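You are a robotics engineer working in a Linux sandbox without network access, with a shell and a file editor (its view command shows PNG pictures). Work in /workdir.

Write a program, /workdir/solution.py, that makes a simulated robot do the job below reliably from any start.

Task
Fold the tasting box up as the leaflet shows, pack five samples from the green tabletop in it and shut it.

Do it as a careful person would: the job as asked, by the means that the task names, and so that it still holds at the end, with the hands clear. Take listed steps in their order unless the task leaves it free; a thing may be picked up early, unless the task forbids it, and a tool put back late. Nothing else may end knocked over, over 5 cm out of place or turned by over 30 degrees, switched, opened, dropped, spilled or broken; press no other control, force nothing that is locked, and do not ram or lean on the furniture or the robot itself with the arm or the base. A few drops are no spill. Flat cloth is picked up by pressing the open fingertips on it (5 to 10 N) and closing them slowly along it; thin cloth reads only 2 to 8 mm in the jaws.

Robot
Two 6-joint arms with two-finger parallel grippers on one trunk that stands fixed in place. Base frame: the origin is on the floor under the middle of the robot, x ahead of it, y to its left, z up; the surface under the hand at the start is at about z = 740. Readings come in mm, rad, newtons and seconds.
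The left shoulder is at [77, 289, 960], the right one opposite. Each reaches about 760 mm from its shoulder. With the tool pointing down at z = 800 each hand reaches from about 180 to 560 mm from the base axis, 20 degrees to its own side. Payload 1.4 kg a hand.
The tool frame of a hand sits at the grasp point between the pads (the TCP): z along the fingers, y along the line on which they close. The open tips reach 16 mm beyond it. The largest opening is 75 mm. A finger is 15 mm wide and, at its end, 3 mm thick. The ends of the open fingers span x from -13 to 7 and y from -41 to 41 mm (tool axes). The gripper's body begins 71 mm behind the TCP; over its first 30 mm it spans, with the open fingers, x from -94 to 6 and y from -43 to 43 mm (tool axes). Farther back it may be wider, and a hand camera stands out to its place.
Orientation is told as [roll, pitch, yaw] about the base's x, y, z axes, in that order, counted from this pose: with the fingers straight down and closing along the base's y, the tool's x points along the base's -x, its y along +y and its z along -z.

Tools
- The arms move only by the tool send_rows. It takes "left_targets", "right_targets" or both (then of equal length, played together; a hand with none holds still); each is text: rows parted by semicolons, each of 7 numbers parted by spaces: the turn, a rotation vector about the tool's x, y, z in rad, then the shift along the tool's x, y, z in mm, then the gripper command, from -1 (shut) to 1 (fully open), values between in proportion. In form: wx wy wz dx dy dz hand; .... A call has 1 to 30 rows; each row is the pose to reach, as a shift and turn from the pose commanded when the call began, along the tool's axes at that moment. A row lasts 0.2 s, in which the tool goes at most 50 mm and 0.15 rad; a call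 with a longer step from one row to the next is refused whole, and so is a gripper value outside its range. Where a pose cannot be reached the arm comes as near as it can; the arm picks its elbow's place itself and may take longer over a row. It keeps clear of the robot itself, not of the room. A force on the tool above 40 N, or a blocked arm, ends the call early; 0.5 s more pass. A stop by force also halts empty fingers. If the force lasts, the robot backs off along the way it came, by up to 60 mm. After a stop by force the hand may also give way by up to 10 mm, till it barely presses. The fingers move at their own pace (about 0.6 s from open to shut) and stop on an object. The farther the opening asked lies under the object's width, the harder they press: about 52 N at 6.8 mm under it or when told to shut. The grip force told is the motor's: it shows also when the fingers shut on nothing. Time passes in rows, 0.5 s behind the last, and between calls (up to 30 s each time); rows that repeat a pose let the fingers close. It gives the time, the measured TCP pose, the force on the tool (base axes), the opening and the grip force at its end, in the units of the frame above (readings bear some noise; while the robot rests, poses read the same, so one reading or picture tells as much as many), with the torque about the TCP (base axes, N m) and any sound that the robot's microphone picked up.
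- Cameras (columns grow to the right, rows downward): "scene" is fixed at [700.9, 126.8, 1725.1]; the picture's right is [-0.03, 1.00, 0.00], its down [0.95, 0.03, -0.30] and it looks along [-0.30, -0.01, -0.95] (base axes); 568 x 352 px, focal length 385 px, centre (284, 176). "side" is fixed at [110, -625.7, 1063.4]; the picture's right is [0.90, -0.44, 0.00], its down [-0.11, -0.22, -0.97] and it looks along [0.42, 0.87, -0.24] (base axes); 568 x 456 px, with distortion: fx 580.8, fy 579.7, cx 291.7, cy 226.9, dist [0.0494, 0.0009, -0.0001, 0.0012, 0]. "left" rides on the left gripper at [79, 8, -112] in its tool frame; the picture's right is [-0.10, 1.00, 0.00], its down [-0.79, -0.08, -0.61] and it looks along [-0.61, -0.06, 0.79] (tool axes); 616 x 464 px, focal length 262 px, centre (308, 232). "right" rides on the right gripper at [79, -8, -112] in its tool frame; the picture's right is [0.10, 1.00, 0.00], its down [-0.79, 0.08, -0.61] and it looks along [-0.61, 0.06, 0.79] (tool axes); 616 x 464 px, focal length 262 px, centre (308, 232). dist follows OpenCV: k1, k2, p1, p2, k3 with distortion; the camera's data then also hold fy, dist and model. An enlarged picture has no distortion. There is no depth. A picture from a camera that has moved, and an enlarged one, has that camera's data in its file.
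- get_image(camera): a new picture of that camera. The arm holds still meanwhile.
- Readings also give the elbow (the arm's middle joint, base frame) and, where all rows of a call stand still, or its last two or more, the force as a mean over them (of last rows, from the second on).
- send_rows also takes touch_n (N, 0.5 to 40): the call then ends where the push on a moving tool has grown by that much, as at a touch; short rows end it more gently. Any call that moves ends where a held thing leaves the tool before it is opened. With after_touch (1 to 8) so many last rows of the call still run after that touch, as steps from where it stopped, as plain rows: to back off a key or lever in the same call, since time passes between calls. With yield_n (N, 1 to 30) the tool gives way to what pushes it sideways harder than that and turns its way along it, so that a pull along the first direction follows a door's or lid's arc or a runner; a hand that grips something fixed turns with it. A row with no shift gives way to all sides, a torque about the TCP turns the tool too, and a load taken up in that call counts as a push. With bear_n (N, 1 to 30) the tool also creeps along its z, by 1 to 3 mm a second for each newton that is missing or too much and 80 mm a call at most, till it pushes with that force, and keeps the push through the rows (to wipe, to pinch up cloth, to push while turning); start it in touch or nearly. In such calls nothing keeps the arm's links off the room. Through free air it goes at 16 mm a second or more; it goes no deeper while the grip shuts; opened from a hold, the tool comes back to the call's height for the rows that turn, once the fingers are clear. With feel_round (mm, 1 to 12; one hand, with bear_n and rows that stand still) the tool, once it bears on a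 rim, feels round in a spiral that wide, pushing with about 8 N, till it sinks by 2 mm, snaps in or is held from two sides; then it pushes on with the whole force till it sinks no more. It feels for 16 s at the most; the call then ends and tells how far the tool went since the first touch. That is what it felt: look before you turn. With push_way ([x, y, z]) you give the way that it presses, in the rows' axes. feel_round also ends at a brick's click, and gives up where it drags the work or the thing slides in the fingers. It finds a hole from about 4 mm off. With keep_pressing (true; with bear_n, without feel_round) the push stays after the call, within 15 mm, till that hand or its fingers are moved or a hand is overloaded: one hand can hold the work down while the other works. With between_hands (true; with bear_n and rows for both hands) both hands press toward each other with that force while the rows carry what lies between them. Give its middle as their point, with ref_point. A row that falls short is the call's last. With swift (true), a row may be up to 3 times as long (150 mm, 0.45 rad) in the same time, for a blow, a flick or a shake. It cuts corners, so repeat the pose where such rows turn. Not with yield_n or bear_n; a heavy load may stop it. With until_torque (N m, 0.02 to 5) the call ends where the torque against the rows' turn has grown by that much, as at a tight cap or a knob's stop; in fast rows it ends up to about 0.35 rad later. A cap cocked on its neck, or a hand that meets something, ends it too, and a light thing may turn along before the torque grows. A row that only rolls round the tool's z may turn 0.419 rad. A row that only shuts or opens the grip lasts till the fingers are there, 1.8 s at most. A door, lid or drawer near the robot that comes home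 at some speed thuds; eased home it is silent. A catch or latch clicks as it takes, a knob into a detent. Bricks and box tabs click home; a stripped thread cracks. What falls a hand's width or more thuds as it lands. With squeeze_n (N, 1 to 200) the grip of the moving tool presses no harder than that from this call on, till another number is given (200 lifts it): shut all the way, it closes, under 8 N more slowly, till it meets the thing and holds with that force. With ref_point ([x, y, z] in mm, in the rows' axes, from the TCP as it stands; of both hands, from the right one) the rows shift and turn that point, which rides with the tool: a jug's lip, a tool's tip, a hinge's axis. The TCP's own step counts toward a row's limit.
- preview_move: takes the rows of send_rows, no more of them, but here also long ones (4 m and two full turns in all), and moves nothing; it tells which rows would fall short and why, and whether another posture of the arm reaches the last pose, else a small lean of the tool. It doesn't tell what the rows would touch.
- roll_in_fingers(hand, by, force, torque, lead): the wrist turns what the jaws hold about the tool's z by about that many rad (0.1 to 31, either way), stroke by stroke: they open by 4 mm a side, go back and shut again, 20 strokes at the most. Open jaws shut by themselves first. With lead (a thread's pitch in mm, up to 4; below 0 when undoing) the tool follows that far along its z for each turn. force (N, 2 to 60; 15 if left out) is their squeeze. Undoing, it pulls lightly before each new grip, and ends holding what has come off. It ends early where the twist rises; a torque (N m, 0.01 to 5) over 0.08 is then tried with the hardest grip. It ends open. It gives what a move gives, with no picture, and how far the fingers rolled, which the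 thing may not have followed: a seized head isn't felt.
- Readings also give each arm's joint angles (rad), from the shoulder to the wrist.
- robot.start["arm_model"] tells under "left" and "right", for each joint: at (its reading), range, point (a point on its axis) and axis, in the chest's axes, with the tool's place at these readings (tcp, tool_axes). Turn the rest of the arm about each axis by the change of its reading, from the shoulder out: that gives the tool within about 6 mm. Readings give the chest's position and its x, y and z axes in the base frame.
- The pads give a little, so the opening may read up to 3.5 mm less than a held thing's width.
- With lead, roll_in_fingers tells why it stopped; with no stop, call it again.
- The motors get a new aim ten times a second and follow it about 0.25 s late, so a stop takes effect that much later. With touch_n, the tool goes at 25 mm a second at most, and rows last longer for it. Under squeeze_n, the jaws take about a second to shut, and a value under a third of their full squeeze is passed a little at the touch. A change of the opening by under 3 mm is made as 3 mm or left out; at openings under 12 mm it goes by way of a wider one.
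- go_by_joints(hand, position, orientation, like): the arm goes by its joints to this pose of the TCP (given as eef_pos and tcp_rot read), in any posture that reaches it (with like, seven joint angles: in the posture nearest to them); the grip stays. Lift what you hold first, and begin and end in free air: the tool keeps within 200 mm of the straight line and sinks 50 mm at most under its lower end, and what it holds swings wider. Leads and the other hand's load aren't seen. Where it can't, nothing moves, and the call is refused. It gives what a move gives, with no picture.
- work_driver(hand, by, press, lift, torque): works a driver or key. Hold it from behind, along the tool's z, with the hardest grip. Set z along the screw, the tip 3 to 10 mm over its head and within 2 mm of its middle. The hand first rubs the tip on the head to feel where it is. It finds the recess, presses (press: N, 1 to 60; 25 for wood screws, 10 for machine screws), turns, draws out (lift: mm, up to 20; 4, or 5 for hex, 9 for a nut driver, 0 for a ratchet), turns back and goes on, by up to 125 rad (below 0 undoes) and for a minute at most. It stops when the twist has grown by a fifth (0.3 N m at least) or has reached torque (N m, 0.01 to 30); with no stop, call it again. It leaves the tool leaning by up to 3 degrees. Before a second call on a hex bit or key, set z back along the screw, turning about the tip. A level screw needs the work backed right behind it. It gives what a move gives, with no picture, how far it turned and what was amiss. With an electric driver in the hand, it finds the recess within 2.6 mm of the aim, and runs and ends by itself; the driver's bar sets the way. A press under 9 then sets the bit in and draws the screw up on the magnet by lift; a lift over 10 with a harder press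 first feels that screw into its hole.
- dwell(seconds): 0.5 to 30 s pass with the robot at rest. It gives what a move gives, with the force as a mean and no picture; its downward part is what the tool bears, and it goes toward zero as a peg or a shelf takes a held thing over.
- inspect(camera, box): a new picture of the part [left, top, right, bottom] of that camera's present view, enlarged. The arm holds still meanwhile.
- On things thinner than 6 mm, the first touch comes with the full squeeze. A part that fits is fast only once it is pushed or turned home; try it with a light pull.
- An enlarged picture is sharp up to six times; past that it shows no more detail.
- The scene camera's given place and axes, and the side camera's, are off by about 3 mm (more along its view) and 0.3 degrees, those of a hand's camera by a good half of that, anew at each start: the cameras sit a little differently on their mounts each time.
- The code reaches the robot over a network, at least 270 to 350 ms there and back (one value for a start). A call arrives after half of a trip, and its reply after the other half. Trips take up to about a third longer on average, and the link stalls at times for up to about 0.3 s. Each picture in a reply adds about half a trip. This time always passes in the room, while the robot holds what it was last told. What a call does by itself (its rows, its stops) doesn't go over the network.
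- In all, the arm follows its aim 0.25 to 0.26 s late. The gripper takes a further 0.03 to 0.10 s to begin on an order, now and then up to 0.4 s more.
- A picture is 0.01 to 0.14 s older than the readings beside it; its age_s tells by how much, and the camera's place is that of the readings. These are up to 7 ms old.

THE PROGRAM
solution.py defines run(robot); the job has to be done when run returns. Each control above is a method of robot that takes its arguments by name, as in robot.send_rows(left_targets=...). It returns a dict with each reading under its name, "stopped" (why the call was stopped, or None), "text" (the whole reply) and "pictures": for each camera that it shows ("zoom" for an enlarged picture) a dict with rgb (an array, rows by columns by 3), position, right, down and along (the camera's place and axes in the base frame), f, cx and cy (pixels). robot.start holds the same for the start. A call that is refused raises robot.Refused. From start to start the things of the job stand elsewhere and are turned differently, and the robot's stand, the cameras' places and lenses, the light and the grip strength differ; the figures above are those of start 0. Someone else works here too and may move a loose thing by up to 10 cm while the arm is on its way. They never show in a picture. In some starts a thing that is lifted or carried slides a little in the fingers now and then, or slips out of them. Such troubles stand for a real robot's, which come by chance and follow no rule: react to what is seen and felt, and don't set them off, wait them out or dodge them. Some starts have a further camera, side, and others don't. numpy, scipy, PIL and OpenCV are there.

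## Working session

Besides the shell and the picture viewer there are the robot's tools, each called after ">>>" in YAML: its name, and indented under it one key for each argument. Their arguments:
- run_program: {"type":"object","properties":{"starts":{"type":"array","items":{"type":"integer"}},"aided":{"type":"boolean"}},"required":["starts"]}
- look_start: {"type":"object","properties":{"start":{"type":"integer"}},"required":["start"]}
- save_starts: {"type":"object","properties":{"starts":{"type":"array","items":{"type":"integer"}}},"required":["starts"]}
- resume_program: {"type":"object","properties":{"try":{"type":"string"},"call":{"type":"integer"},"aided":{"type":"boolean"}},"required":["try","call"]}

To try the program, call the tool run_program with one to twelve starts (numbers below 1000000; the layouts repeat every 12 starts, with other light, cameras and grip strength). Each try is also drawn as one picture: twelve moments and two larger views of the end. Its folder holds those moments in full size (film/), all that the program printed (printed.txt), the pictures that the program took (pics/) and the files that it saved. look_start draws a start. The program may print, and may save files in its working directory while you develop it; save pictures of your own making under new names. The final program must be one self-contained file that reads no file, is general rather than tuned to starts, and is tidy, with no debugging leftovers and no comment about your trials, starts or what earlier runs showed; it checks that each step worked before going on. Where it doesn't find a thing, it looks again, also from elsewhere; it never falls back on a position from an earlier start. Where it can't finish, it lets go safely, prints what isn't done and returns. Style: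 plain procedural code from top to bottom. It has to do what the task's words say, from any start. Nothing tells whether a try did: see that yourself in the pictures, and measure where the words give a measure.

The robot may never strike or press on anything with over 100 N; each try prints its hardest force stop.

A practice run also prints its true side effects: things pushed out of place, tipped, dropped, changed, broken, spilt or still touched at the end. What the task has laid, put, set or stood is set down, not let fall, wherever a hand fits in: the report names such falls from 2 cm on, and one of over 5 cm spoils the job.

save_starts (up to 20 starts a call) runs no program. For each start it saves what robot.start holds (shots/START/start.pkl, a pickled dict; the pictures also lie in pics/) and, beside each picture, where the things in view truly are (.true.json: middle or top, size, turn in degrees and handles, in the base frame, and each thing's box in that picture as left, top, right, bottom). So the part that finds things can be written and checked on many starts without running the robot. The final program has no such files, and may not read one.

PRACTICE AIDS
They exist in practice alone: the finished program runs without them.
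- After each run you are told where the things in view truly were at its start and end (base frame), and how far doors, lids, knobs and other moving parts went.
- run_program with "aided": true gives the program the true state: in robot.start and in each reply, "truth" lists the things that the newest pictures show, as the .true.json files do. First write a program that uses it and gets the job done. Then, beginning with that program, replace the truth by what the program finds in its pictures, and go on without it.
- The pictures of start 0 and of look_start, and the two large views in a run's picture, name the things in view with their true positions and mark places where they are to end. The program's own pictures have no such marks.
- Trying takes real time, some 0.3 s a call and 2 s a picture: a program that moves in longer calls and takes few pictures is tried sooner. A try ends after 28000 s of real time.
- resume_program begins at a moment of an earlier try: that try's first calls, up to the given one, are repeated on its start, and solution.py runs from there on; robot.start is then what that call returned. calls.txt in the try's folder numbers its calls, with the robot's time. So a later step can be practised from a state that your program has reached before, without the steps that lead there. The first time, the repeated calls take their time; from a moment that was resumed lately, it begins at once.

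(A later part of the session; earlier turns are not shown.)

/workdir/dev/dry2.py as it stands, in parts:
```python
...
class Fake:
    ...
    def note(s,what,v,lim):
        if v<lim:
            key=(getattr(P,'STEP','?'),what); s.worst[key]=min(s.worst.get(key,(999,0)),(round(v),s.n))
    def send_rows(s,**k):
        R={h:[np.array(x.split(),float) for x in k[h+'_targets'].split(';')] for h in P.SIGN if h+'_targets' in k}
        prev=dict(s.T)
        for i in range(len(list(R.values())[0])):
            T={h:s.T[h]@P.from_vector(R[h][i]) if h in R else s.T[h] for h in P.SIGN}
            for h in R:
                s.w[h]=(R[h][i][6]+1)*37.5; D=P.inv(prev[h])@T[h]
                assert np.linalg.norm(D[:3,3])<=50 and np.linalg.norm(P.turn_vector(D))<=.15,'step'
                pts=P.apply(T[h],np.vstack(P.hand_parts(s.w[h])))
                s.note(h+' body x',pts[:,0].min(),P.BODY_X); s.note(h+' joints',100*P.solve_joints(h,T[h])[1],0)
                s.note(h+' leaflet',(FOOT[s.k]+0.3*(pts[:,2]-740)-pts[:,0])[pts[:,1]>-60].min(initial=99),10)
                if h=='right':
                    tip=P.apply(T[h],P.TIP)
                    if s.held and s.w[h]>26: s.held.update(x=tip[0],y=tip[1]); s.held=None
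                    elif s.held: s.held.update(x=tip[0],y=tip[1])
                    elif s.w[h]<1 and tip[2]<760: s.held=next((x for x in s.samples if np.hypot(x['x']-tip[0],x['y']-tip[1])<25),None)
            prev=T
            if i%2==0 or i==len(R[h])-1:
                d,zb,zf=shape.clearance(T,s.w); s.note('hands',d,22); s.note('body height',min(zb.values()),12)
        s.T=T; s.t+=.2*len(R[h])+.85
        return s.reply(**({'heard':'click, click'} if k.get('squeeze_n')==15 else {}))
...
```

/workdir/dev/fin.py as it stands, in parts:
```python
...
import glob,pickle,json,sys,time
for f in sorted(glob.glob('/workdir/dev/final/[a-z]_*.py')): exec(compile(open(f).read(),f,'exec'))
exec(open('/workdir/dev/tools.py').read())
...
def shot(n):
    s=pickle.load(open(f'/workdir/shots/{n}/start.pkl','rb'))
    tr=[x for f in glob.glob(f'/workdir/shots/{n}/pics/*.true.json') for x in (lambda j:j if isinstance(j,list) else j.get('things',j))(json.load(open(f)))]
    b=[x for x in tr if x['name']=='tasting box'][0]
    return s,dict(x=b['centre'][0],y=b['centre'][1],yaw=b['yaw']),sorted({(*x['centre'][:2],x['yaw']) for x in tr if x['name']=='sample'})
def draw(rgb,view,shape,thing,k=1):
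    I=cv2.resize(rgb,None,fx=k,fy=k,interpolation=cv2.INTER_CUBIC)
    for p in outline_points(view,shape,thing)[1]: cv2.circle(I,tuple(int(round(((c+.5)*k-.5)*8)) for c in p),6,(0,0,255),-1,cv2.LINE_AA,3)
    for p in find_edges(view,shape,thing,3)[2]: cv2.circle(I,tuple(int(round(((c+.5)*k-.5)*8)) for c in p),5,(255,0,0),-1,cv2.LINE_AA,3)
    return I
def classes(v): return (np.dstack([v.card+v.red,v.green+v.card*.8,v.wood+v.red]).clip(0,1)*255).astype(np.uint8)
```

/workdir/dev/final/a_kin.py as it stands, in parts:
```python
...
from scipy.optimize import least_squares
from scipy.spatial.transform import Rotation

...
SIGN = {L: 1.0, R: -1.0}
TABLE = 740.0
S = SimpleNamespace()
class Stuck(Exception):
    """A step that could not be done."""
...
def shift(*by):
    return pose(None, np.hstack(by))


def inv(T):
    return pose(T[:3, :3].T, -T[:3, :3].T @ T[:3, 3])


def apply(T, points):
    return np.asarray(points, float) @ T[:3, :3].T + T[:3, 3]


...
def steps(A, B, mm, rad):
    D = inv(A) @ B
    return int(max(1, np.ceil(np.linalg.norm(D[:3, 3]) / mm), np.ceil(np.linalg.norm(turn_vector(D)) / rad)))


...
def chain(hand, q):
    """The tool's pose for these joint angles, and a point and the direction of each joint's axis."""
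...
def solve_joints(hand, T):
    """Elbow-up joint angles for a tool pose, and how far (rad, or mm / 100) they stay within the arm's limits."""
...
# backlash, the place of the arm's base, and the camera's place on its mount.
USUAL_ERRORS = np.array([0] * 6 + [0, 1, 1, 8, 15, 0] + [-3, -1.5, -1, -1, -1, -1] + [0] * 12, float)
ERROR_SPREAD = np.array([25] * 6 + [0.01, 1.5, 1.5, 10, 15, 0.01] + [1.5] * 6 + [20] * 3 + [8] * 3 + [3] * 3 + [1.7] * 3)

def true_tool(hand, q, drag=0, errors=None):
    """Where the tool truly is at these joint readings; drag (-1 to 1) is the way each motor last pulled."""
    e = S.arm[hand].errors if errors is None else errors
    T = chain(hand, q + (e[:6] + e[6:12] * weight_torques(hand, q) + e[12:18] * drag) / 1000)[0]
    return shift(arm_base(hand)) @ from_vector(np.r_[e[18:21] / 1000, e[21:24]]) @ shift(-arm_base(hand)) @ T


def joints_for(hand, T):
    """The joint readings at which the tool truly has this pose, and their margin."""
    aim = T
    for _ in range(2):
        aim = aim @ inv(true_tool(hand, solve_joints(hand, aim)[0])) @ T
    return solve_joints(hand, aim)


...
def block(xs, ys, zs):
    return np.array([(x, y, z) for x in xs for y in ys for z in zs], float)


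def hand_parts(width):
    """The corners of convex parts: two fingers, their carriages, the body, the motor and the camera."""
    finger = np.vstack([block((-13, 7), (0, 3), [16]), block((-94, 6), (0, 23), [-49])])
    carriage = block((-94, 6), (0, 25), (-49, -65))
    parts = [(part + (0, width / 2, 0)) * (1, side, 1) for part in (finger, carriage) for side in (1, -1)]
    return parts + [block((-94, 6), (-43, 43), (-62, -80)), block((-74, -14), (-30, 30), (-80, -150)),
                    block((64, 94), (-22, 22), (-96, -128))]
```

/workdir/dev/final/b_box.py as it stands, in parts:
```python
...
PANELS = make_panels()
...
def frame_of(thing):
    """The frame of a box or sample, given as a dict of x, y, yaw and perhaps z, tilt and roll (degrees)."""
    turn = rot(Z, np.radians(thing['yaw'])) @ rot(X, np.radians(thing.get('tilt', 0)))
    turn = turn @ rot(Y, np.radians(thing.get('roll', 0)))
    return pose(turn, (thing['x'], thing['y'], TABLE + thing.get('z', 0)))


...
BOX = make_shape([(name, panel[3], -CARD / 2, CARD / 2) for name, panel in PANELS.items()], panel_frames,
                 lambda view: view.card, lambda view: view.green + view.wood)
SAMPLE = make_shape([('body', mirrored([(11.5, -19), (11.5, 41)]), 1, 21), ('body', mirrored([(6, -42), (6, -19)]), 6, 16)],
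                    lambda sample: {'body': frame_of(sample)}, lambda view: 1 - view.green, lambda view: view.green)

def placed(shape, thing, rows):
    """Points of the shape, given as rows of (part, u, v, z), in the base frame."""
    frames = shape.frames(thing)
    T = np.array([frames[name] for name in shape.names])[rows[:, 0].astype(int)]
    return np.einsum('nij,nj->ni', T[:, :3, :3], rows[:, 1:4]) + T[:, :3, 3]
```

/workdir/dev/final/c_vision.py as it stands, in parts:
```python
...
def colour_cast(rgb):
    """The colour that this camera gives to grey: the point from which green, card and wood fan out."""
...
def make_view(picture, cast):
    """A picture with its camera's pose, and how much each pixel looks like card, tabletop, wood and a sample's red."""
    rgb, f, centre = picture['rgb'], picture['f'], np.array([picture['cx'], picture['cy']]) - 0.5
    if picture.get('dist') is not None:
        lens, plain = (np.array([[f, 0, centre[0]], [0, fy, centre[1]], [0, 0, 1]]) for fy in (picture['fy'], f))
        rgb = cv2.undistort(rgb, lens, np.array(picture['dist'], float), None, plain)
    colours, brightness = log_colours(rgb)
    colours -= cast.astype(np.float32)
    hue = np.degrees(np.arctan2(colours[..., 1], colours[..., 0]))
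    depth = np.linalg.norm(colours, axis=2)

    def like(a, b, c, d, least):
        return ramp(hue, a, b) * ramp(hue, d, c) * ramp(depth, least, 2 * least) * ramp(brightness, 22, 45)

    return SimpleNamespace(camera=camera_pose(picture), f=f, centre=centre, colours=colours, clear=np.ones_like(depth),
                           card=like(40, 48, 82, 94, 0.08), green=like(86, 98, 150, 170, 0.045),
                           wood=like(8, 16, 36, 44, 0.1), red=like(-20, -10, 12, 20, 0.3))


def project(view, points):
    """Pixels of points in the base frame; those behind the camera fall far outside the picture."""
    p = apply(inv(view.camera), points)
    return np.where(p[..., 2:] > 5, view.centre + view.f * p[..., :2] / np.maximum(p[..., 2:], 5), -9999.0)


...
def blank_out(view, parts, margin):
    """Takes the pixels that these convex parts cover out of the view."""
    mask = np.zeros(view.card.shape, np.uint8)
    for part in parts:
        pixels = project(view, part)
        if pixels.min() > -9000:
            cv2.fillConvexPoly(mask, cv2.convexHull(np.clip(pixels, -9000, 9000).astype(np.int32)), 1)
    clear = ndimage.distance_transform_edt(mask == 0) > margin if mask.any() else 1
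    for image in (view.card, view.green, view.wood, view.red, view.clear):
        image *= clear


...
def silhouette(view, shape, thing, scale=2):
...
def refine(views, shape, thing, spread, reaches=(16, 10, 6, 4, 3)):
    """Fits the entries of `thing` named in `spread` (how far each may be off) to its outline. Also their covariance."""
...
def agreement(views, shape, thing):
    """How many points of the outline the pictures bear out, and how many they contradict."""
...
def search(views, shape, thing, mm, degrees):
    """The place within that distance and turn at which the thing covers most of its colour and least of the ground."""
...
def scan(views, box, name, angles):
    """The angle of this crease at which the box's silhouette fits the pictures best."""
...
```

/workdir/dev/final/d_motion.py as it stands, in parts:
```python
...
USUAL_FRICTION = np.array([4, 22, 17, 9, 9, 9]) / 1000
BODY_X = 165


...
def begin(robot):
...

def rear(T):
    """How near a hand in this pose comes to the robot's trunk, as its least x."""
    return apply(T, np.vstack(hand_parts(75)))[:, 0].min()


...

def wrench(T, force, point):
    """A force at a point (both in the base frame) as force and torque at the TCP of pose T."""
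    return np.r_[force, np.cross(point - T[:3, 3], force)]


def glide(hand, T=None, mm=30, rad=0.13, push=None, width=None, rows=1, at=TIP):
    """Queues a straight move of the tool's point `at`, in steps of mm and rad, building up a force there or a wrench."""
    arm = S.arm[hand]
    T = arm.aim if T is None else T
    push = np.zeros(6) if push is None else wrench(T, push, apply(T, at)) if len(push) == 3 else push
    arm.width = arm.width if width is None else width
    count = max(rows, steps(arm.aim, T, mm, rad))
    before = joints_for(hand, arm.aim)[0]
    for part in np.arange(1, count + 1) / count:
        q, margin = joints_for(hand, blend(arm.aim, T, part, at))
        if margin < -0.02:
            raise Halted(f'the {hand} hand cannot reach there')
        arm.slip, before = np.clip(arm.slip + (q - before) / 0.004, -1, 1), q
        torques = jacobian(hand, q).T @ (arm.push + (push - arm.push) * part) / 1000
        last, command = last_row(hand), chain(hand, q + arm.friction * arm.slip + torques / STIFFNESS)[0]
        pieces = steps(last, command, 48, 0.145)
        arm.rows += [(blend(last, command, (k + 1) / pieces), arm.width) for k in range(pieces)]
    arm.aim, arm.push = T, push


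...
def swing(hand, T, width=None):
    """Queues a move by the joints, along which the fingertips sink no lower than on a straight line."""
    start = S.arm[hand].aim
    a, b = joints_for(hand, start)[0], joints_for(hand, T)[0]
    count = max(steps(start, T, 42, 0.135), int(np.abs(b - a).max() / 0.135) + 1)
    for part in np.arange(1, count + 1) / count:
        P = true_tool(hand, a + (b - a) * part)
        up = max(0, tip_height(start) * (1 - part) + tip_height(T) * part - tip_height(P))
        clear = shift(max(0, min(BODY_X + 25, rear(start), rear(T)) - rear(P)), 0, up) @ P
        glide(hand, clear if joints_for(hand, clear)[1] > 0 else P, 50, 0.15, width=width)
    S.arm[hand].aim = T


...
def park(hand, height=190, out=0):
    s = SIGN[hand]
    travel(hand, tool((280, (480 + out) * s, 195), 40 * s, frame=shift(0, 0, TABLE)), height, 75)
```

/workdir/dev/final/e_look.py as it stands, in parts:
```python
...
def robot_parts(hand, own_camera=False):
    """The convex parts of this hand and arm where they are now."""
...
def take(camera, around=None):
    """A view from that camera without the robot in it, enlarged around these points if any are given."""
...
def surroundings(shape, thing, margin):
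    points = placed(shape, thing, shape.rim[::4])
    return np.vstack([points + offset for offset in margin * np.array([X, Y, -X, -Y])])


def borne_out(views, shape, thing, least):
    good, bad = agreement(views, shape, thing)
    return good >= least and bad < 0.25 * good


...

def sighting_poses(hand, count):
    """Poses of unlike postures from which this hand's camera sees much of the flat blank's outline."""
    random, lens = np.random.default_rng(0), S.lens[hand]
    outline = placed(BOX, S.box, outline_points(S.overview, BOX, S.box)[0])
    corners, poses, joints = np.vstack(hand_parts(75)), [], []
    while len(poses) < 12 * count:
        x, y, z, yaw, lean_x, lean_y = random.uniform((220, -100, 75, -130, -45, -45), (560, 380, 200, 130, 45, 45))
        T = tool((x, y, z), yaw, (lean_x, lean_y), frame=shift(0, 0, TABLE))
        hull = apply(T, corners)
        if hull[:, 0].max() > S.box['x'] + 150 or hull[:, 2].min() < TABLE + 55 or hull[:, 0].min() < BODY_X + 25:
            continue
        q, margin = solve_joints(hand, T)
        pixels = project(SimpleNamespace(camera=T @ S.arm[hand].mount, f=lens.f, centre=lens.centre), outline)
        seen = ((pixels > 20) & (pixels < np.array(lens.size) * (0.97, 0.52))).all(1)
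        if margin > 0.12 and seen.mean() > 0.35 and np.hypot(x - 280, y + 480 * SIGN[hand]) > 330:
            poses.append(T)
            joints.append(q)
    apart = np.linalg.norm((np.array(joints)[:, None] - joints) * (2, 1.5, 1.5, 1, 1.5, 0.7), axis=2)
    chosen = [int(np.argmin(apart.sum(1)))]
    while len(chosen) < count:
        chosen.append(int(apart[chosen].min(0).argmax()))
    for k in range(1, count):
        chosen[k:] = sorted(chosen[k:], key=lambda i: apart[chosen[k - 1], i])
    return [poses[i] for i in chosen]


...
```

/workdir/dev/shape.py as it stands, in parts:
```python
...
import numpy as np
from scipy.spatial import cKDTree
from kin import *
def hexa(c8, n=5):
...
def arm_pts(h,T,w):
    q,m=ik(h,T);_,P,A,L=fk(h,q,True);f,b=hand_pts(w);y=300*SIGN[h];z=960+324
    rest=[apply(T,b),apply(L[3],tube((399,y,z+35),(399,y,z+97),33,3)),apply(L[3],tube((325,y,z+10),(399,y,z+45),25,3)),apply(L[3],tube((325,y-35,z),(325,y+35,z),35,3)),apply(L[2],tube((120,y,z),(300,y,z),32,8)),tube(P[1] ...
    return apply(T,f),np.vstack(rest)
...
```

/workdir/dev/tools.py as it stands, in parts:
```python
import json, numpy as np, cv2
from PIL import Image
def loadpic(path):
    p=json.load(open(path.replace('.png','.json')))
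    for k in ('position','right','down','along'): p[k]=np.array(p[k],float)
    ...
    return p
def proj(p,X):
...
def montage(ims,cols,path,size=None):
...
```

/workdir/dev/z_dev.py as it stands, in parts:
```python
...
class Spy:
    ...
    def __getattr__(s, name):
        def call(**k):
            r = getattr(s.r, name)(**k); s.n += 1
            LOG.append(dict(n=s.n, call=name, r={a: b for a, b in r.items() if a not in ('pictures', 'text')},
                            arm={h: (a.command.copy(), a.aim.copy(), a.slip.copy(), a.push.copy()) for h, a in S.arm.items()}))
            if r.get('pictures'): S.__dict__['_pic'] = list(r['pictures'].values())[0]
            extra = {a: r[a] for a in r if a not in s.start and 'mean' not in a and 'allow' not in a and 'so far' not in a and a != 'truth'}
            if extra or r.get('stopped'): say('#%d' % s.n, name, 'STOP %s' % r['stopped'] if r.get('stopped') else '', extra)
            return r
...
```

```bash
cd /workdir; cat > /tmp/body.py <<'P'
exec(open('/workdir/dev/fin.py').read()); sys.path.insert(0,'/workdir/dev'); import shape
D=[]
for f in sorted(glob.glob('/workdir/runs/047*/log.pkl')):
    for h,T,r in pickle.load(open(f,'rb'))['snap'][0]:
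        if 'joint' in r['text']: continue
        D.append((h,T,"body" in r['text'],r['text']))
def dense(part):
    g=np.linspace(0,1,4); return np.array([a+(b-a)*t for a in part for b in part for t in g])
HP=np.unique(np.vstack([dense(p) for p in hand_parts(75)]).round(1),axis=0)
P=[apply(T,HP) for h,T,b,t in D]; y=np.array([b for h,T,b,t in D])
best=[]
for zt in range(860,1060,10):
    m=np.array([p[p[:,2]<zt,0].min(initial=400) for p in P])
    for a in range(110,200,3): best.append((((m<a)!=y).sum(),zt,a))
print(sorted(best)[:8],len(y),y.sum())
_,zt,a=sorted(best)[0]
rows=[]
for (h,T,b,t),p in zip(D,P):
    q=p[p[:,2]<zt]; k=q[:,0].argmin() if len(q) else None
    m=q[k] if len(q) else p[p[:,0].argmin()]
    if (len(q)>0 and m[0]<a)!=b: rows.append((b,m.round(),p[p[:,0].argmin()].round(),apply(inv(T),m).round(),t[t.find('short by'):][:22]))
for r in sorted(rows,key=lambda r:(r[0],r[1][0])): print(*r)
P
python3 /tmp/body.py
```

```text
[(np.int64(19), 860, 161), (np.int64(21), 870, 161), (np.int64(22), 860, 158), (np.int64(22), 870, 155), (np.int64(22), 870, 158), (np.int64(23), 860, 155), (np.int64(23), 860, 164), (np.int64(23), 860, 170)] 319 101
False [123. -69. 857.] [114. -67. 860.] [  94.   22. -117.] h
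False [ 153. -150.  857.] [ 149. -150.  888.] [  94.    7. -117.] h
False [154.  49. 854.] [143.  59. 882.] [ 94.  22. -96.] h
False [154. -87. 854.] [143. -78. 882.] [ 94.  22. -96.] h
False [160. -43. 860.] [125. -40. 879.] [-27. -47.  -6.] h
True [  91.  263. 1019.] [  91.  263. 1019.] [ 94.  22. -96.] short by 75.0 mm and 0
True [  94.  -98. 1029.] [  94.  -98. 1029.] [-94. -63. -49.] short by 371.0 mm and 
True [ 97. 118. 994.] [ 97. 118. 994.] [-94.  62. -65.] short by 376.0 mm and 
True [ 108. -376.  975.] [ 108. -376.  975.] [-94. -62. -65.] short by 4.0 mm and 0.
True [ 110. -325.  950.] [ 110. -325.  950.] [  6. -62. -49.] short by 10.0 mm and 0
True [ 116. -282.  940.] [ 116. -282.  940.] [  6.  62. -65.] short by 30.0 mm and 0
True [123. 275. 923.] [123. 275. 923.] [  94.  -22. -128.] short by 112.0 mm and 
True [123.  -9. 946.] [123.  -9. 946.] [ -74.   30. -150.] short by 374.0 mm and 
True [161. -18. 805.] [161. -18. 805.] [-13.  41.  16.] short by 183.0 mm and 
True [ 170. -201.  824.] [ 170. -201.  824.] [ -14.   30. -150.] short by 22.0 mm and 0
True [190. 345. 757.] [190. 345. 757.] [  94.  -22. -128.] short by 100.0 mm and 
True [191. 217. 778.] [191. 217. 778.] [  94.  -22. -128.] short by 123.0 mm and 
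True [205. 381. 856.] [ 99. 301. 888.] [  6.  54. -27.] short by 49.0 mm and 0
True [ 225. -160.  859.] [ 113. -231.  952.] [  7. -40.  -6.] short by 125.0 mm and 
```

```bash
cd /workdir; cat >> /tmp/body.py <<'P'
print('---- with arm')
def wristpts(h,T):
    q=solve_joints(h,T)[0]; J=chain(h,q)[1]; return J
A=[shape.arm_pts(h,T,75)[1][len(shape.BODY):][:-82] for h,T,b,t in D]
best=[]
for zl in (600,700,760,800):
  for zt in range(820,900,10):
    m=np.array([p[(p[:,2]<zt)&(p[:,2]>zl),0].min(initial=400) for p in P]); m2=np.array([p[:,0].min() for p in P]); m3=np.array([p[(p[:,2]<zt+20),0].min(initial=400) for p in A])
    for a in range(140,185,3):
        for a2 in (100,115,125):
            for a3 in (0,130,145,160,175): best.append((int((((m<a)|(m2<a2)|(m3<a3))!=y).sum()),zl,zt,a,a2,a3))
print(sorted(best)[:8])
for (h,T,b,t),p,a in zip(D,P,A):
    m=p[p[:,2]<865,0].min(initial=400)
    if 150<m<200 and p[:,0].min()>125 and (b or m<170): print(b,round(m),apply(inv(T),p[p[:,2]<865][p[p[:,2]<865,0].argmin()]).round(),p[p[:,0].argmin()].round(),a[a[:,0].argmin()].round(),t[t.find('short by'):][:18])
P
python3 /tmp/body.py | sed -n '/with arm/,$p'
```

```text
---- with arm
[(22, 600, 860, 161, 100, 130), (22, 600, 860, 161, 100, 145), (22, 600, 860, 161, 100, 160), (22, 700, 860, 161, 100, 130), (22, 700, 860, 161, 100, 145), (22, 700, 860, 161, 100, 160), (23, 600, 860, 161, 100, 0), (23, 600, 860, 161, 100, 175)]
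False 150 [  94.   22. -107.] [143.  59. 882.] [ 140.  202. 1191.] h
True 152 [ 94.  -7. -96.] [149. 406. 888.] [ 254.  441. 1126.] short by 14.0 mm a
True 190 [  94.  -22. -128.] [190. 345. 757.] [166. 378. 969.] short by 100.0 mm 
False 163 [  7. -40.  16.] [163. 355. 816.] [324. 274. 803.] h
True 153 [-94.  62. -65.] [ 153. -101.  844.] [ 128.  -91. 1172.] short by 17.0 mm a
False 150 [  94.   22. -107.] [143. -78. 882.] [ 155.  -83. 1165.] h
False 152 [ 94.  -7. -96.] [ 149. -150.  888.] [ 247. -106. 1119.] h
True 161 [-13.  41.  16.] [161. -18. 805.] [ 193. -186. 1160.] short by 183.0 mm 
True 154 [  94.   22. -128.] [143. 129. 896.] [ 132.  255. 1188.] short by 6.0 mm an
True 151 [ 0. 40. 16.] [146.  89. 868.] [ 206.  169. 1187.] short by 18.0 mm a
True 153 [  6. -62. -65.] [153. 151. 840.] [ 124.  257. 1187.] short by 119.0 mm 
True 153 [  6. -62. -49.] [153. -49. 845.] [ 156.   -7. 1106.] short by 45.0 mm a
False 163 [ 7. 41. 16.] [148.  65. 983.] [ 200.  137. 1181.] h
True 159 [ 94.  22. -96.] [159. -88. 753.] [ 164. -149.  920.] short by 343.0 mm 
False 163 [ 7. 41. 16.] [148. -95. 983.] [ 195. -145. 1190.] h
False 169 [-27. -62. -60.] [ 131. -140.  987.] [  23. -296. 1187.] h
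True 154 [-94. -62. -49.] [154. 229. 805.] [ 181.  250. 1181.] short by 8.0 mm an
False 162 [ 94.  -7. -96.] [150. 471. 866.] [ 190.  452. 1185.] h
True 154 [-94. -62. -49.] [ 154. -415.  805.] [ 181. -380. 1178.] short by 18.0 mm a
False 162 [ 94.  -7. -96.] [ 150. -211.  866.] [ 181. -229. 1195.] h
True 161 [  0. -40.  16.] [ 161. -193.  867.] [ 321. -267.  818.] short by 12.0 mm a
True 170 [ -14.   30. -150.] [ 170. -201.  824.] [  88. -217.  906.] short by 22.0 mm a
False 164 [  7. -41.  16.] [ 164. -131.  823.] [ 216.    3. 1068.] h
True 153 [ -14.  -30. -150.] [153.  -9. 777.] [ 113.  -21. 1055.] short by 94.0 mm a
True 159 [  6. -54. -27.] [137. 162. 895.] [  74.  228. 1216.] short by 215.0 mm 
True 191 [  94.  -22. -128.] [191. 217. 778.] [183. 216. 941.] short by 123.0 mm 
True 153 [  94.   22. -128.] [153. -71. 804.] [ 128. -134. 1172.] short by 345.0 mm 
True 152 [-40.  47.  -6.] [150. 103. 902.] [ 159.  -72. 1169.] short by 67.0 mm a
```

```bash
cd /workdir; python3 - <<'P'
p='/workdir/dev/final/a_kin.py'; s=open(p).read()
a=s.index("USUAL_ERRORS ="); b=s.index("def true_tool")
s=s[:a]+"""USUAL_ERRORS = np.r_[np.zeros(6), 0, 1, 1, 8, 17, 0, -3.7, -1.2, -0.8, -0.8, -0.8, -0.5, 0, -19, 0, 0, 0, -3, np.zeros(6)]
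ERROR_SPREAD = np.r_[8, 10, 10, 30, 30, 30, 0.01, 1, 1, 5, 10, 0.01, [1] * 6, 8, 10, 8, 12, 10, 6, [3] * 3, [1.7] * 3]


"""+s[b:]
open(p,'w').write(s)
p='/workdir/dev/final/d_motion.py'; s=open(p).read()
s=s.replace("BODY_X = 165\n","CORNERS = np.vstack(hand_parts(75))\n")
a=s.index("def rear(T)"); b=s.index("def wrench")
s=s[:a]+'''def room_behind(T):
    """How far a hand in this pose stays ahead of the robot's trunk."""
    x, _, z = apply(T, CORNERS).T
    return (x - np.interp(z, (875, 910), (164, 129))).min()


def reachable(hand, T, margin=0.03):
    q, spare = joints_for(hand, T)
    return spare > margin and room_behind(chain(hand, q)[0]) > 100 * margin


'''+s[b:]
s=s.replace("""        pieces = steps(last, command, 48, 0.145)
""","""        command = shift(max(0, -room_behind(command)), 0, 0) @ command
        pieces = steps(last, command, 48, 0.145)
""")
s=s.replace("shift(max(0, min(BODY_X + 25, rear(start), rear(T)) - rear(P)), 0, up)","shift(max(0, min(30, room_behind(start), room_behind(T)) - room_behind(P)), 0, up)")
open(p,'w').write(s)
p='/workdir/dev/final/e_look.py'; s=open(p).read()
s=s.replace("    corners, poses, joints = np.vstack(hand_parts(75)), [], []\n","    poses, joints = [], []\n").replace("apply(T, corners)","apply(T, CORNERS)").replace("hull[:, 0].min() < BODY_X + 25","room_behind(T) < 35")
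open(p,'w').write(s)
p='/workdir/dev/z_dev.py'; s=open(p).read()
s=s.replace("and a != 'truth'}","and a not in ('truth', 'taken') and 'times;' not in a}")
open(p,'w').write(s)
p='/workdir/dev/dry2.py'; s=open(p).read()
s=s.replace("s.note(h+' body x',pts[:,0].min(),P.BODY_X)","s.note(h+' trunk',P.room_behind(T[h]),1)")
open(p,'w').write(s)
P
cat >> dev/fin.py <<'E'
def runlog(name): return pickle.load(open(glob.glob(f'/workdir/runs/{name}*/log.pkl')[0],'rb'))
def view_of(e):
    d=e['view']; rgb=cv2.imdecode(d['png'],1); v=make_view(dict(d['pic'],rgb=rgb),d['cast']); v.camera=d['camera']
    c=np.unpackbits(d['clear'])[:v.card.size].reshape(v.card.shape)
    for im in (v.card,v.green,v.wood,v.red,v.clear): im*=c
    v.rgb=rgb; return v
def shown(v,shape=None,thing=None):
    I=v.rgb.copy(); I[cv2.morphologyEx(v.clear.astype(np.uint8),cv2.MORPH_GRADIENT,np.ones((2,2)))>0]=(255,0,255)
    return draw(I,v,shape,thing) if shape else I
E
cat > /tmp/v2.py <<'E'
exec(open('/workdir/dev/fin.py').read())
ims=[]
for r in ('047_start2','047_start7'):
    E=[e for e in runlog(r)['log'] if 'view' in e]
    for k in (0,8,24):
        v=view_of(E[k]); ims.append(shown(v,BOX,E[k]['view']['box'] or E[3]['view']['box']))
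montage(ims,3,'/tmp/m.png',(500,350))
E
python3 /tmp/v2.py
```

```text
(no output)
```

View /tmp/m.png

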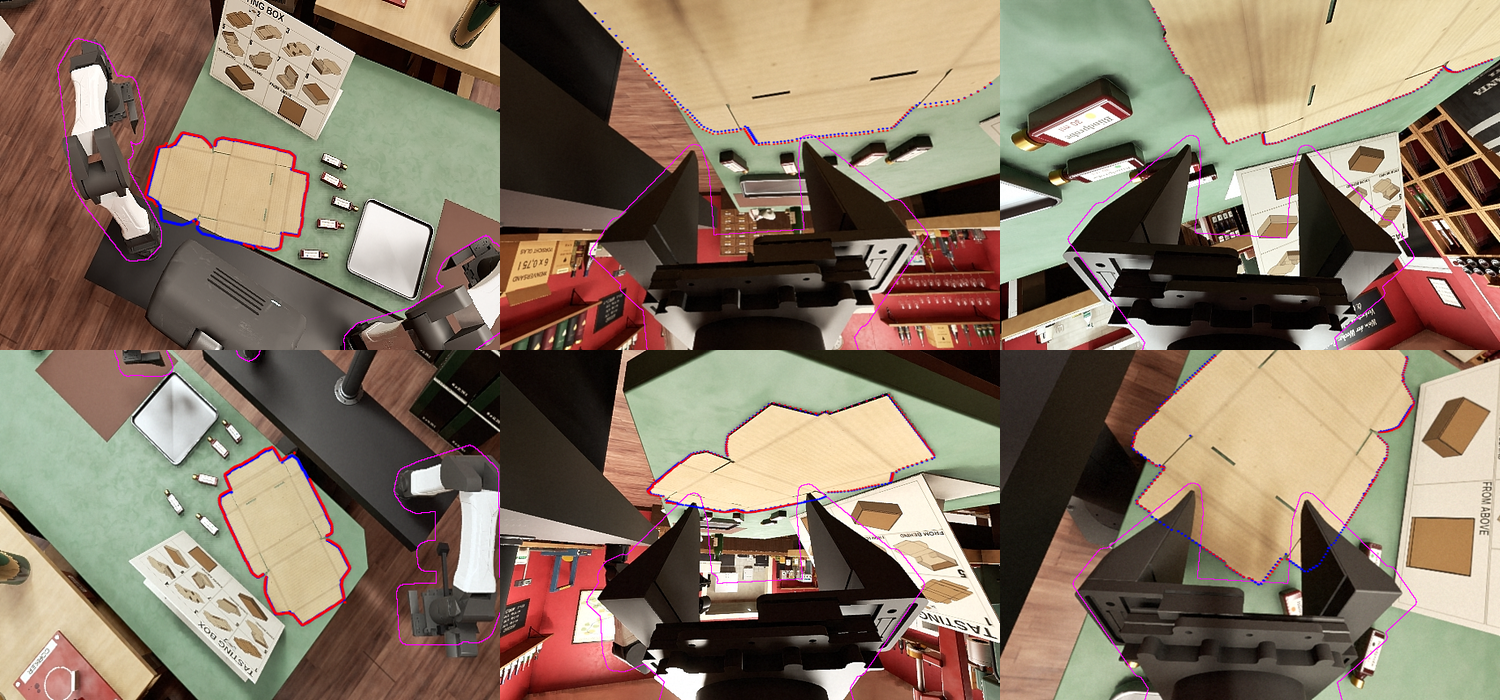

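```bash
cd /workdir; python3 - <<'P'
p='/workdir/dev/final/b_box.py'; s=open(p).read()
s=s.replace("lambda view: 1 - view.green, lambda view: view.green)","lambda view: view.clear - view.green,\n                    lambda view: view.green)")
open(p,'w').write(s)
p='/workdir/dev/final/a_kin.py'; s=open(p).read()
s=s.replace("from scipy.spatial.transform","from scipy.spatial import cKDTree\nfrom scipy.spatial.transform")
open(p,'w').write(s)
p='/workdir/dev/final/e_look.py'; s=open(p).read()
a=s.index("def sighting_poses")
s=s[:a]+'''def look(*hands, unsure=()):
    """Finds the box anew, by the scene camera and these hands' cameras; the creases in `unsure` may have any angle."""
    views = [take(hand) for hand in hands]
    for attempt in range(3):
        if attempt == 2:
            let_go()
            for hand in SIGN:
                park(hand)
            views = []
        views.append(take('scene', surroundings(BOX, S.box, 130 if attempt else 30)))
        box = search(views, BOX, S.box, 130 * attempt, 40 * attempt) if attempt else S.box
        spread = dict(x=12, y=12, yaw=5, **{name: 4 for name in PANELS if box.get(name, 0) > 1})
        box = refine(views, BOX, box, spread, (16, 10, 6))[0]
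        for name in unsure:
            box[name] = scan(views, box, name, np.arange(0, 101, 5))
            spread[name] = 8
        box = refine(views, BOX, box, spread, (8, 5, 3))[0]
        if borne_out(views, BOX, box, 60):
            moved = np.hypot(box['x'] - S.box['x'], box['y'] - S.box['y'])
            S.box = box
            return moved
    raise Stuck('the box was lost from sight')


# ---------------------------------------------------------------- the table and what lies on it

MAP = np.stack(np.meshgrid(np.arange(150, 850, 2.0), np.arange(-520, 560, 2.0), indexing='ij'), -1)


def from_above(view, image, z):
    """An image of the view as a map of the plane at this height over the table."""
    pixels = project(view, np.dstack([MAP, np.full(MAP.shape[:2], TABLE + z)])).astype(np.float32)
    return cv2.remap(image.astype(np.float32), pixels[..., 0], pixels[..., 1], cv2.INTER_LINEAR)


def large_parts(mask, area):
    labels = ndimage.label(ndimage.binary_opening(mask, iterations=3))[0]
    return (np.bincount(labels.ravel())[labels] * 4 > area) & (labels > 0)


def survey(view):
    """Notes the tabletop's outline, and the large things on it that are to be kept clear of."""
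    green = large_parts(from_above(view, view.green, 0) > 0.5, 6000)
    S.table = cv2.convexHull(MAP[green].astype(np.float32))
    hull = cv2.convexHull(np.argwhere(green)[:, ::-1].astype(np.int32))
    inside = cv2.fillConvexPoly(np.zeros(green.shape, np.uint8), hull, 1) > 0
    other = view.clear * (1 - view.green) * (ndimage.binary_dilation(silhouette(view, BOX, S.box, 1), iterations=3) == 0)
    things = large_parts(inside & (from_above(view, other, 0) > 0.5), 12000)
    S.fixtures = MAP[things & ~ndimage.binary_erosion(things)]


def within_table(point):
    """How far inside the tabletop's outline this point lies."""
    return cv2.pointPolygonTest(S.table, (float(point[0]), float(point[1])), True)


def spot_samples(view):
    """The samples that this view shows on the green tabletop."""
    green, other = from_above(view, view.green, 14), from_above(view, view.clear - view.green, 14)
    a, b = np.meshgrid(*[np.arange(-60, 61, 2.0)] * 2, indexing='ij')
    yaws, scores = np.arange(-90, 90, 10), []
    for yaw in np.radians(yaws):
        u, v = np.abs(a * np.cos(yaw) + b * np.sin(yaw)), np.abs(b * np.cos(yaw) - a * np.sin(yaw))
        core, ring = (u < 10) & (v < 30), (u < 26) & (v < 58) & ((u > 19) | (v > 50))
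        scores.append(cv2.filter2D(other, -1, core / core.sum()) ** 2 * cv2.filter2D(green, -1, ring / ring.sum()))
    best, found = np.max(scores, 0), []
    while best.max() > 0.5:
        i, j = np.unravel_index(best.argmax(), best.shape)
        fits = [refine([view], SAMPLE, dict(x=MAP[i, j, 0], y=MAP[i, j, 1], yaw=yaws[np.argmax(scores, 0)[i, j]] + turn),
                       dict(x=10, y=10, yaw=10), (6, 4, 3))[0] for turn in (0, 180)]
        sample = max(fits, key=lambda fit: np.subtract(*agreement([view], SAMPLE, fit)))
        local = apply(inv(frame_of(sample)), np.dstack([MAP, 0 * best]))
        best[(np.abs(local[..., 0]) < 22) & (np.abs(local[..., 1]) < 60)] = best[i, j] = 0
        if within_table(MAP[i, j]) > 0 and borne_out([view], SAMPLE, sample, 10):
            found.append(sample)
    return found


def find_samples():
    corners = block((200, 760), (-380, 80), [TABLE])
    S.samples = spot_samples(take('scene', corners))


def room_around(box):
    """The least distance from the box, standing there, to the samples and the other things on the table."""
    points = placed(BOX, box, BOX.rim[::5])
    things = np.vstack([S.fixtures] + [placed(SAMPLE, sample, SAMPLE.rim)[:, :2] for sample in S.samples] + [(0, 0)])
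    return cKDTree(things).query(points[points[:, 2] < TABLE + 60, :2])[0].min()


# ---------------------------------------------------------------- calibration

'''+s[a:]
open(p,'w').write(s)
P
cat > /tmp/v3.py <<'E'
exec(open('/workdir/dev/fin.py').read())
ims=[]
for n in range(32):
    s,tb,sm=shot(n); p=s['pictures']['scene']; v=make_view(p,colour_cast(p['rgb'])); S.box=tb
    begin(SimpleNamespace(start=s)); blank_out(v,[q for h in SIGN for q in robot_parts(h)],7)
    t=time.time(); survey(v); f=spot_samples(v); fx=S.fixtures
    k=(fx[:,1]>-20)&(fx[:,1]<300)
    err=[min((np.hypot(a['x']-x,a['y']-y),(a['yaw']-w-90+180)%360-180) for x,y,w in sm) for a in f]
    print(n,'edge',S.table[:,0,0].min(),'left',S.table[:,0,1].max(),'foot',fx[k,0].min(initial=999),len(f),len(sm),np.array(err).round().astype(int).tolist(),'%.1f'%(time.time()-t))
E
python3 /tmp/v3.py
```

```text
0 edge 288.0 left 474.0 foot 676.0 18 5 [[4, -179], [0, 0], [2, 1], [2, 0], [2, 2], [306, -9], [94, -103], [80, -82], [77, 81], [154, 178], [460, 13], [106, 168], [278, -113], [192, -2], [482, -51], [89, 94], [437, -164], [336, 17]] 1.2
1 edge 242.0 left 468.0 foot 640.0 19 5 [[2, 177], [1, 0], [2, 2], [3, 4], [287, -93], [85, -77], [93, -77], [79, -95], [189, 174], [477, 10], [400, -7], [505, 94], [183, 16], [114, -173], [472, -172], [538, -99], [317, -173], [512, 132], [358, -174]] 1.2
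2 edge 200.0 left 422.0 foot 572.0 9 5 [[10, -3], [138, 47], [317, -102], [125, 76], [100, 78], [97, -72], [356, -1], [476, 167], [516, 107]] 0.8
3 edge 334.0 left 514.0 foot 748.0 20 5 [[4, 177], [7, 1], [6, 3], [7, 178], [7, 0], [322, -80], [79, -66], [102, -50], [121, -154], [450, 20], [146, 180], [117, 51], [127, 174], [67, -12], [93, 91], [403, 85], [358, -165], [62, 44], [328, 24], [383, 86]] 1.4
4 edge 194.0 left 316.0 foot 500.0 12 5 [[4, -2], [4, -2], [5, -1], [178, -179], [78, -76], [171, 99], [123, 179], [546, 116], [3, -2], [76, 103], [264, -116], [161, -178]] 0.8
5 edge 344.0 left 324.0 foot 740.0 16 5 [[4, 1], [9, -4], [7, -1], [13, 180], [6, 176], [525, 127], [141, -32], [221, 46], [93, 93], [81, -74], [146, -153], [489, 18], [119, -79], [400, 19], [484, 5], [63, 141]] 1.0
6 edge 290.0 left 464.0 foot 666.0 22 5 [[2, 0], [0, 2], [2, 1], [0, 1], [4, 5], [153, -123], [95, -79], [104, -104], [323, -102], [101, -106], [187, 149], [483, -176], [141, 178], [456, -14], [97, -82], [123, 180], [521, -93], [359, 5], [371, -10], [327, -19], [125, -16], [446, -24]] 1.4
7 edge 182.0 left 364.0 foot 562.0 20 5 [[9, 1], [9, 0], [7, -1], [9, 1], [8, -179], [423, -166], [179, 81], [79, 147], [438, -26], [89, -104], [412, -117], [426, -89], [101, -103], [337, -4], [376, 103], [207, 8], [68, -7], [180, -15], [299, 161], [381, -32]] 1.4
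8 edge 240.0 left 316.0 foot 622.0 16 5 [[3, 1], [4, -1], [4, 0], [3, 2], [2, 1], [83, -87], [539, 5], [89, -81], [107, 90], [93, 39], [169, 89], [402, 2], [102, -164], [166, -178], [264, -60], [285, -173]] 1.0
9 edge 292.0 left 376.0 foot 650.0 15 5 [[8, -1], [5, 1], [9, 2], [5, 0], [7, 177], [99, -87], [135, -59], [93, 10], [249, -167], [90, 86], [125, -146], [203, -1], [177, 65], [506, -169], [406, 35]] 0.9
10 edge 340.0 left 458.0 foot 712.0 19 5 [[10, 1], [11, 3], [12, 2], [5, 1], [7, 179], [319, -102], [86, -94], [70, 102], [144, 10], [446, -168], [132, -7], [157, 6], [161, 57], [100, -104], [95, -121], [121, 92], [117, -12], [357, -3], [327, 22]] 1.2
11 edge 192.0 left 470.0 foot 586.0 18 5 [[6, -2], [6, 1], [5, 1], [5, -3], [7, -4], [239, 107], [556, 37], [269, -159], [566, 127], [142, -55], [466, 0], [315, -67], [110, -74], [502, 133], [127, -149], [403, 37], [501, 26], [131, 15]] 1.2
12 edge 288.0 left 466.0 foot 670.0 17 5 [[6, 1], [7, 0], [4, 177], [7, -2], [4, 1], [428, 8], [83, -85], [76, 82], [154, 176], [468, 112], [454, -172], [281, -115], [547, 91], [101, -97], [103, -103], [334, 17], [222, -129]] 1.2
13 edge 240.0 left 464.0 foot 616.0 11 5 [[3, -1], [4, -4], [81, -77], [126, -178], [88, 96], [100, -167], [180, 60], [184, 94], [2, 0], [95, 102], [182, 20]] 0.7
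14 edge 188.0 left 136.0 foot 564.0 8 5 [[143, 45], [131, 176], [348, 4], [102, -71], [117, -94], [102, 77], [310, -101], [259, -91]] 0.9
15 edge 344.0 left 514.0 foot 764.0 20 5 [[6, -2], [6, -3], [7, -5], [7, -1], [6, -3], [420, 156], [78, 175], [357, 27], [99, -50], [92, -84], [80, -66], [86, -79], [143, 180], [119, -154], [114, 28], [281, -80], [322, -79], [84, -97], [120, -6], [247, 20]] 1.2
16 edge 190.0 left 316.0 foot 582.0 12 5 [[1, 1], [1, -2], [78, -75], [175, 177], [168, -79], [158, 176], [123, 178], [542, 115], [75, 73], [501, -11], [1, 1], [259, 42]] 0.8
17 edge 406.0 left 328.0 foot 736.0 15 5 [[7, -3], [6, -3], [6, -4], [5, 0], [141, -33], [83, 112], [92, -79], [220, 45], [147, -153], [528, 129], [102, 34], [121, -77], [492, -156], [401, 18], [486, 9]] 0.9
18 edge 280.0 left 472.0 foot 656.0 21 5 [[8, 0], [12, 178], [7, 0], [9, 0], [7, 1], [101, -78], [458, 170], [98, 67], [105, 82], [149, -11], [490, 9], [493, -104], [197, -24], [314, -97], [97, -80], [124, 170], [376, 14], [334, -23], [111, -128], [453, -20], [186, 47]] 1.3
19 edge 184.0 left 374.0 foot 566.0 13 5 [[4, -5], [6, -1], [5, 2], [109, 43], [69, -174], [94, -106], [120, 128], [85, -26], [106, 84], [391, 117], [276, -86], [5, -176], [132, 72]] 1.2
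20 edge 238.0 left 316.0 foot 999.0 14 5 [[5, 2], [3, 1], [4, -1], [4, 0], [4, 3], [86, -86], [112, 84], [88, -79], [403, 3], [104, -164], [99, 38], [157, 66], [288, -4], [163, -6]] 0.9
21 edge 288.0 left 370.0 foot 652.0 16 5 [[6, 0], [3, -1], [5, -4], [5, -1], [2, 0], [129, -58], [92, 86], [131, -106], [202, -177], [170, 161], [117, -144], [242, 23], [186, -90], [504, 5], [231, 2], [297, 170]] 1.0
22 edge 330.0 left 474.0 foot 704.0 21 5 [[10, -3], [8, 0], [7, -1], [8, 0], [6, -2], [503, 101], [117, 174], [305, -101], [92, 79], [122, 175], [102, -91], [81, 104], [343, -6], [106, 179], [465, 20], [155, -179], [102, 76], [339, 3], [465, -17], [341, 23], [231, 0]] 1.2
23 edge 226.0 left 468.0 foot 580.0 16 5 [[2, -1], [3, 1], [3, -1], [3, 1], [17, -178], [139, -56], [337, 38], [90, -60], [91, 99], [125, 25], [314, -68], [466, -172], [105, -84], [399, 36], [495, 25], [114, -80]] 1.0
24 edge 292.0 left 472.0 foot 678.0 16 5 [[5, -1], [4, -1], [4, -1], [4, -1], [3, -2], [110, -178], [331, 156], [275, -113], [75, 83], [194, -179], [81, -84], [153, 177], [204, 74], [307, -11], [435, 10], [594, 116]] 1.0
25 edge 244.0 left 468.0 foot 648.0 24 5 [[6, -1], [6, 1], [6, -2], [6, 0], [7, 1], [283, -91], [84, -78], [119, -179], [71, -94], [189, -159], [86, -84], [106, -169], [91, 97], [188, 174], [473, 10], [108, 15], [266, 94], [313, 14], [196, -75], [473, -176], [228, 179], [358, 14], [251, 5], [516, 127]] 1.2
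26 edge 184.0 left 424.0 foot 554.0 18 5 [[10, 2], [12, 0], [11, -1], [8, -1], [148, -125], [107, -69], [309, -103], [174, 178], [175, -10], [69, -104], [469, -14], [480, 13], [102, 178], [347, 173], [122, -7], [359, 20], [24, 104], [99, 44]] 1.2
27 edge 340.0 left 518.0 foot 760.0 18 5 [[2, 0], [3, 1], [3, -1], [3, -1], [1, 3], [416, -19], [94, -82], [84, 103], [106, -49], [146, -180], [450, -167], [117, 50], [124, 19], [323, -80], [99, 101], [122, -158], [329, 23], [80, -19]] 1.5
28 edge 194.0 left 316.0 foot 546.0 14 5 [[5, -2], [5, -1], [5, -1], [5, -1], [5, -1], [77, -74], [170, 100], [91, -101], [101, -79], [121, 179], [75, 103], [159, -178], [179, 174], [548, -79]] 1.1
29 edge 342.0 left 328.0 foot 738.0 15 5 [[9, -3], [8, -1], [5, 0], [6, -4], [2, -2], [142, -32], [223, -145], [528, 127], [93, 93], [148, -153], [80, -73], [493, 18], [122, -77], [402, 18], [483, 176]] 1.2
30 edge 286.0 left 472.0 foot 662.0 23 5 [[5, -4], [3, -2], [5, 1], [4, -3], [4, -5], [93, -80], [316, -101], [128, 172], [95, -104], [93, -77], [112, 11], [355, 5], [145, -12], [132, 0], [193, 149], [282, -71], [351, 4], [100, 85], [125, 74], [317, 105], [249, -164], [247, -1], [505, 106]] 1.5
31 edge 184.0 left 366.0 foot 564.0 13 5 [[4, -5], [5, -1], [5, 0], [136, -153], [68, -174], [87, -105], [82, 145], [106, -93], [382, 116], [177, 156], [5, 4], [124, 72], [340, -7]] 1.4
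```

```bash
cd /workdir; python3 - <<'P'
p='/workdir/dev/final/e_look.py'; s=open(p).read()
s=s.replace("""    hull = cv2.convexHull(np.argwhere(green)[:, ::-1].astype(np.int32))
    inside = cv2.fillConvexPoly(np.zeros(green.shape, np.uint8), hull, 1) > 0
""","""    cells = np.argwhere(green)[:, ::-1]
    hull = cv2.convexHull(np.vstack([cells, cells + (0, 75)]).astype(np.int32))
    inside = cv2.fillConvexPoly(np.zeros(green.shape, np.uint8), hull, 1) > 0
""")
s=s.replace("""    green, other = from_above(view, view.green, 14), from_above(view, view.clear - view.green, 14)
""","""    green, other = from_above(view, view.green, 14), from_above(view, view.clear - view.green, 14)
    ground, red = from_above(view, view.green + view.card, 14), from_above(view, view.red, 14)
""")
s=s.replace("scores.append(cv2.filter2D(other, -1, core / core.sum()) ** 2 * cv2.filter2D(green, -1, ring / ring.sum()))",
"scores.append(cv2.filter2D(other, -1, core / core.sum()) ** 2 * cv2.filter2D(green, -1, ring / ring.sum())); DBG.append([cv2.filter2D(x, -1, k / k.sum()) for x, k in ((other,core),(ground,core),(green,ring),(ground,ring),(red,(u<14)&(v<42)))])")
s=s.replace("            found.append(sample)","            found.append(dict(sample,dbg=[float(x[i,j]) for x in DBG[np.argmax(scores,0)[i,j]]]+list(agreement([view],SAMPLE,sample))))")
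open('/tmp/e_try.py','w').write(s)
P
cat > /tmp/v3.py <<'E'
exec(open('/workdir/dev/fin.py').read()); exec(open('/tmp/e_try.py').read())
T=[];F=[]
for n in range(32):
    s,tb,sm=shot(n); p=s['pictures']['scene']; v=make_view(p,colour_cast(p['rgb'])); S.box=tb; DBG=[]
    begin(SimpleNamespace(start=s)); blank_out(v,[q for h in SIGN for q in robot_parts(h)],7)
    survey(v); f=spot_samples(v); fx=S.fixtures
    k=(fx[:,1]>-20)&(fx[:,1]<300); print(int(fx[k,0].min(initial=999)),end=' ')
    for a in f: (T if min(np.hypot(a['x']-x,a['y']-y) for x,y,w in sm)<20 else F).append(a['dbg'])
print()
for A in (T,F): print(len(A)); print(np.percentile(A,[0,2,10,50,90,98,100],axis=0))
E
python3 /tmp/v3.py
```

```text
676 640 572 748 500 740 666 562 622 650 712 586 670 616 564 764 582 736 656 566 620 652 704 580 678 648 554 760 546 738 662 564 
141
[[ 0.79  0.    0.57  0.57 -0.   20.    0.  ]
 [ 0.83  0.    0.66  0.68 -0.   28.6   0.  ]
 [ 0.91  0.02  0.82  0.82  0.   42.    0.  ]
 [ 0.98  0.06  1.    1.    0.01 50.    1.  ]
 [ 1.    0.22  1.    1.    0.06 69.    4.  ]
 [ 1.    0.33  1.    1.    0.08 73.2   7.  ]
 [ 1.    0.36  1.    1.    0.12 78.    9.  ]]
388
[[ 0.92 -0.    0.5   0.52 -0.   10.    0.  ]
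 [ 0.98  0.    0.51  0.55 -0.   18.    0.  ]
 [ 0.99  0.    0.54  0.59 -0.   21.    0.  ]
 [ 1.    0.35  0.6   0.78  0.   28.    1.  ]
 [ 1.    1.    0.62  1.    0.   38.    4.  ]
 [ 1.    1.    0.64  1.    0.   42.    6.  ]
 [ 1.    1.    0.73  1.    0.   45.    7.  ]]
```

```bash
cd /workdir; python3 - <<'P'
p='/workdir/dev/final/e_look.py'; s=open(p).read()
s=s.replace("""    hull = cv2.convexHull(np.argwhere(green)[:, ::-1].astype(np.int32))
    inside = cv2.fillConvexPoly(np.zeros(green.shape, np.uint8), hull, 1) > 0
""","""    cells = np.argwhere(green)[:, ::-1]
    hull = cv2.convexHull(np.vstack([cells, cells + (0, 75)]).astype(np.int32))
    inside = cv2.fillConvexPoly(np.zeros(green.shape, np.uint8), hull, 1) > 0
""")
s=s.replace("""    green, other = from_above(view, view.green, 14), from_above(view, view.clear - view.green, 14)
""","""    ground = from_above(view, view.green + view.card, 14)
    other = from_above(view, view.clear, 14) - ground
""")
s=s.replace("scores.append(cv2.filter2D(other, -1, core / core.sum()) ** 2 * cv2.filter2D(green, -1, ring / ring.sum()))",
"""inside, around = cv2.filter2D(other, -1, core / core.sum()), cv2.filter2D(ground, -1, ring / ring.sum())
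        scores.append((inside + around) * (inside > 0.55) * (around > 0.76))""")
s=s.replace("while best.max() > 0.5:","while best.max() > 0:")
open(p,'w').write(s)
p='/workdir/dev/final/c_vision.py'; s=open(p).read()
s=s.replace(", red=like(-20, -10, 12, 20, 0.3))",")").replace("view.wood, view.red, view.clear","view.wood, view.clear").replace("card, tabletop, wood and a sample's red","card, tabletop and wood")
open(p,'w').write(s)
p='/workdir/dev/fin.py'; s=open(p).read()
s=s.replace("v.wood,v.red,v.clear","v.wood,v.clear").replace("[v.card+v.red,v.green+v.card*.8,v.wood+v.red]","[v.card,v.green+v.card*.8,v.wood]")
open(p,'w').write(s)
P
cat > /tmp/v3.py <<'E'
exec(open('/workdir/dev/fin.py').read())
def ev(n,v,sm):
    survey(v); f=spot_samples(v); fx=S.fixtures; k=(fx[:,1]>-20)&(fx[:,1]<300)
    d=[min(np.hypot(a['x']-x,a['y']-y) for x,y,w in sm) for a in f]
    print(n,'e%d f%d'%(S.table[:,0,0].min(),fx[k,0].min(initial=999)),'%d+%d'%(sum(x<20 for x in d),sum(x>=20 for x in d)),end='; ')
for n in range(32):
    s,tb,sm=shot(n); p=s['pictures']['scene']; v=make_view(p,colour_cast(p['rgb'])); S.box=tb
    begin(SimpleNamespace(start=s)); blank_out(v,[q for h in SIGN for q in robot_parts(h)],7); ev(n,v,sm)
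print()
for n in (1,2,5,7):
    E=[e for e in runlog('047_start%d'%n)['log'] if 'view' in e]; S.box=E[3]['view']['box']; ev(n,view_of(E[0]),shot(n)[2])
E
python3 /tmp/v3.py
```

```text
0 e288 f676 5+2; 1 e242 f640 4+5; 2 e200 f572 1+2; 3 e334 f748 5+0; 4 e194 f500 4+7; 5 e344 f740 5+3; 6 e290 f666 5+3; 7 e182 f562 4+5; 8 e240 f622 5+2; 9 e292 f650 5+3; 10 e340 f712 5+3; 11 e192 f586 5+4; 12 e288 f670 5+3; 13 e240 f616 2+1; 14 e188 f564 0+1; 15 e344 f764 5+1; 16 e190 f582 2+1; 17 e406 f736 4+1; 18 e280 f656 5+4; 19 e184 f566 3+1; 20 e238 f620 5+0; 21 e288 f652 5+2; 22 e330 f704 5+0; 23 e226 f580 4+2; 24 e292 f678 5+4; 25 e244 f648 5+3; 26 e184 f554 4+3; 27 e340 f760 5+3; 28 e194 f546 5+2; 29 e342 f738 5+3; 30 e286 f662 5+3; 31 e184 f564 3+3; 
1 e238 f640 5+3; 2 e200 f576 5+3; 5 e342 f740 5+3; 7 e182 f562 5+3; 
```

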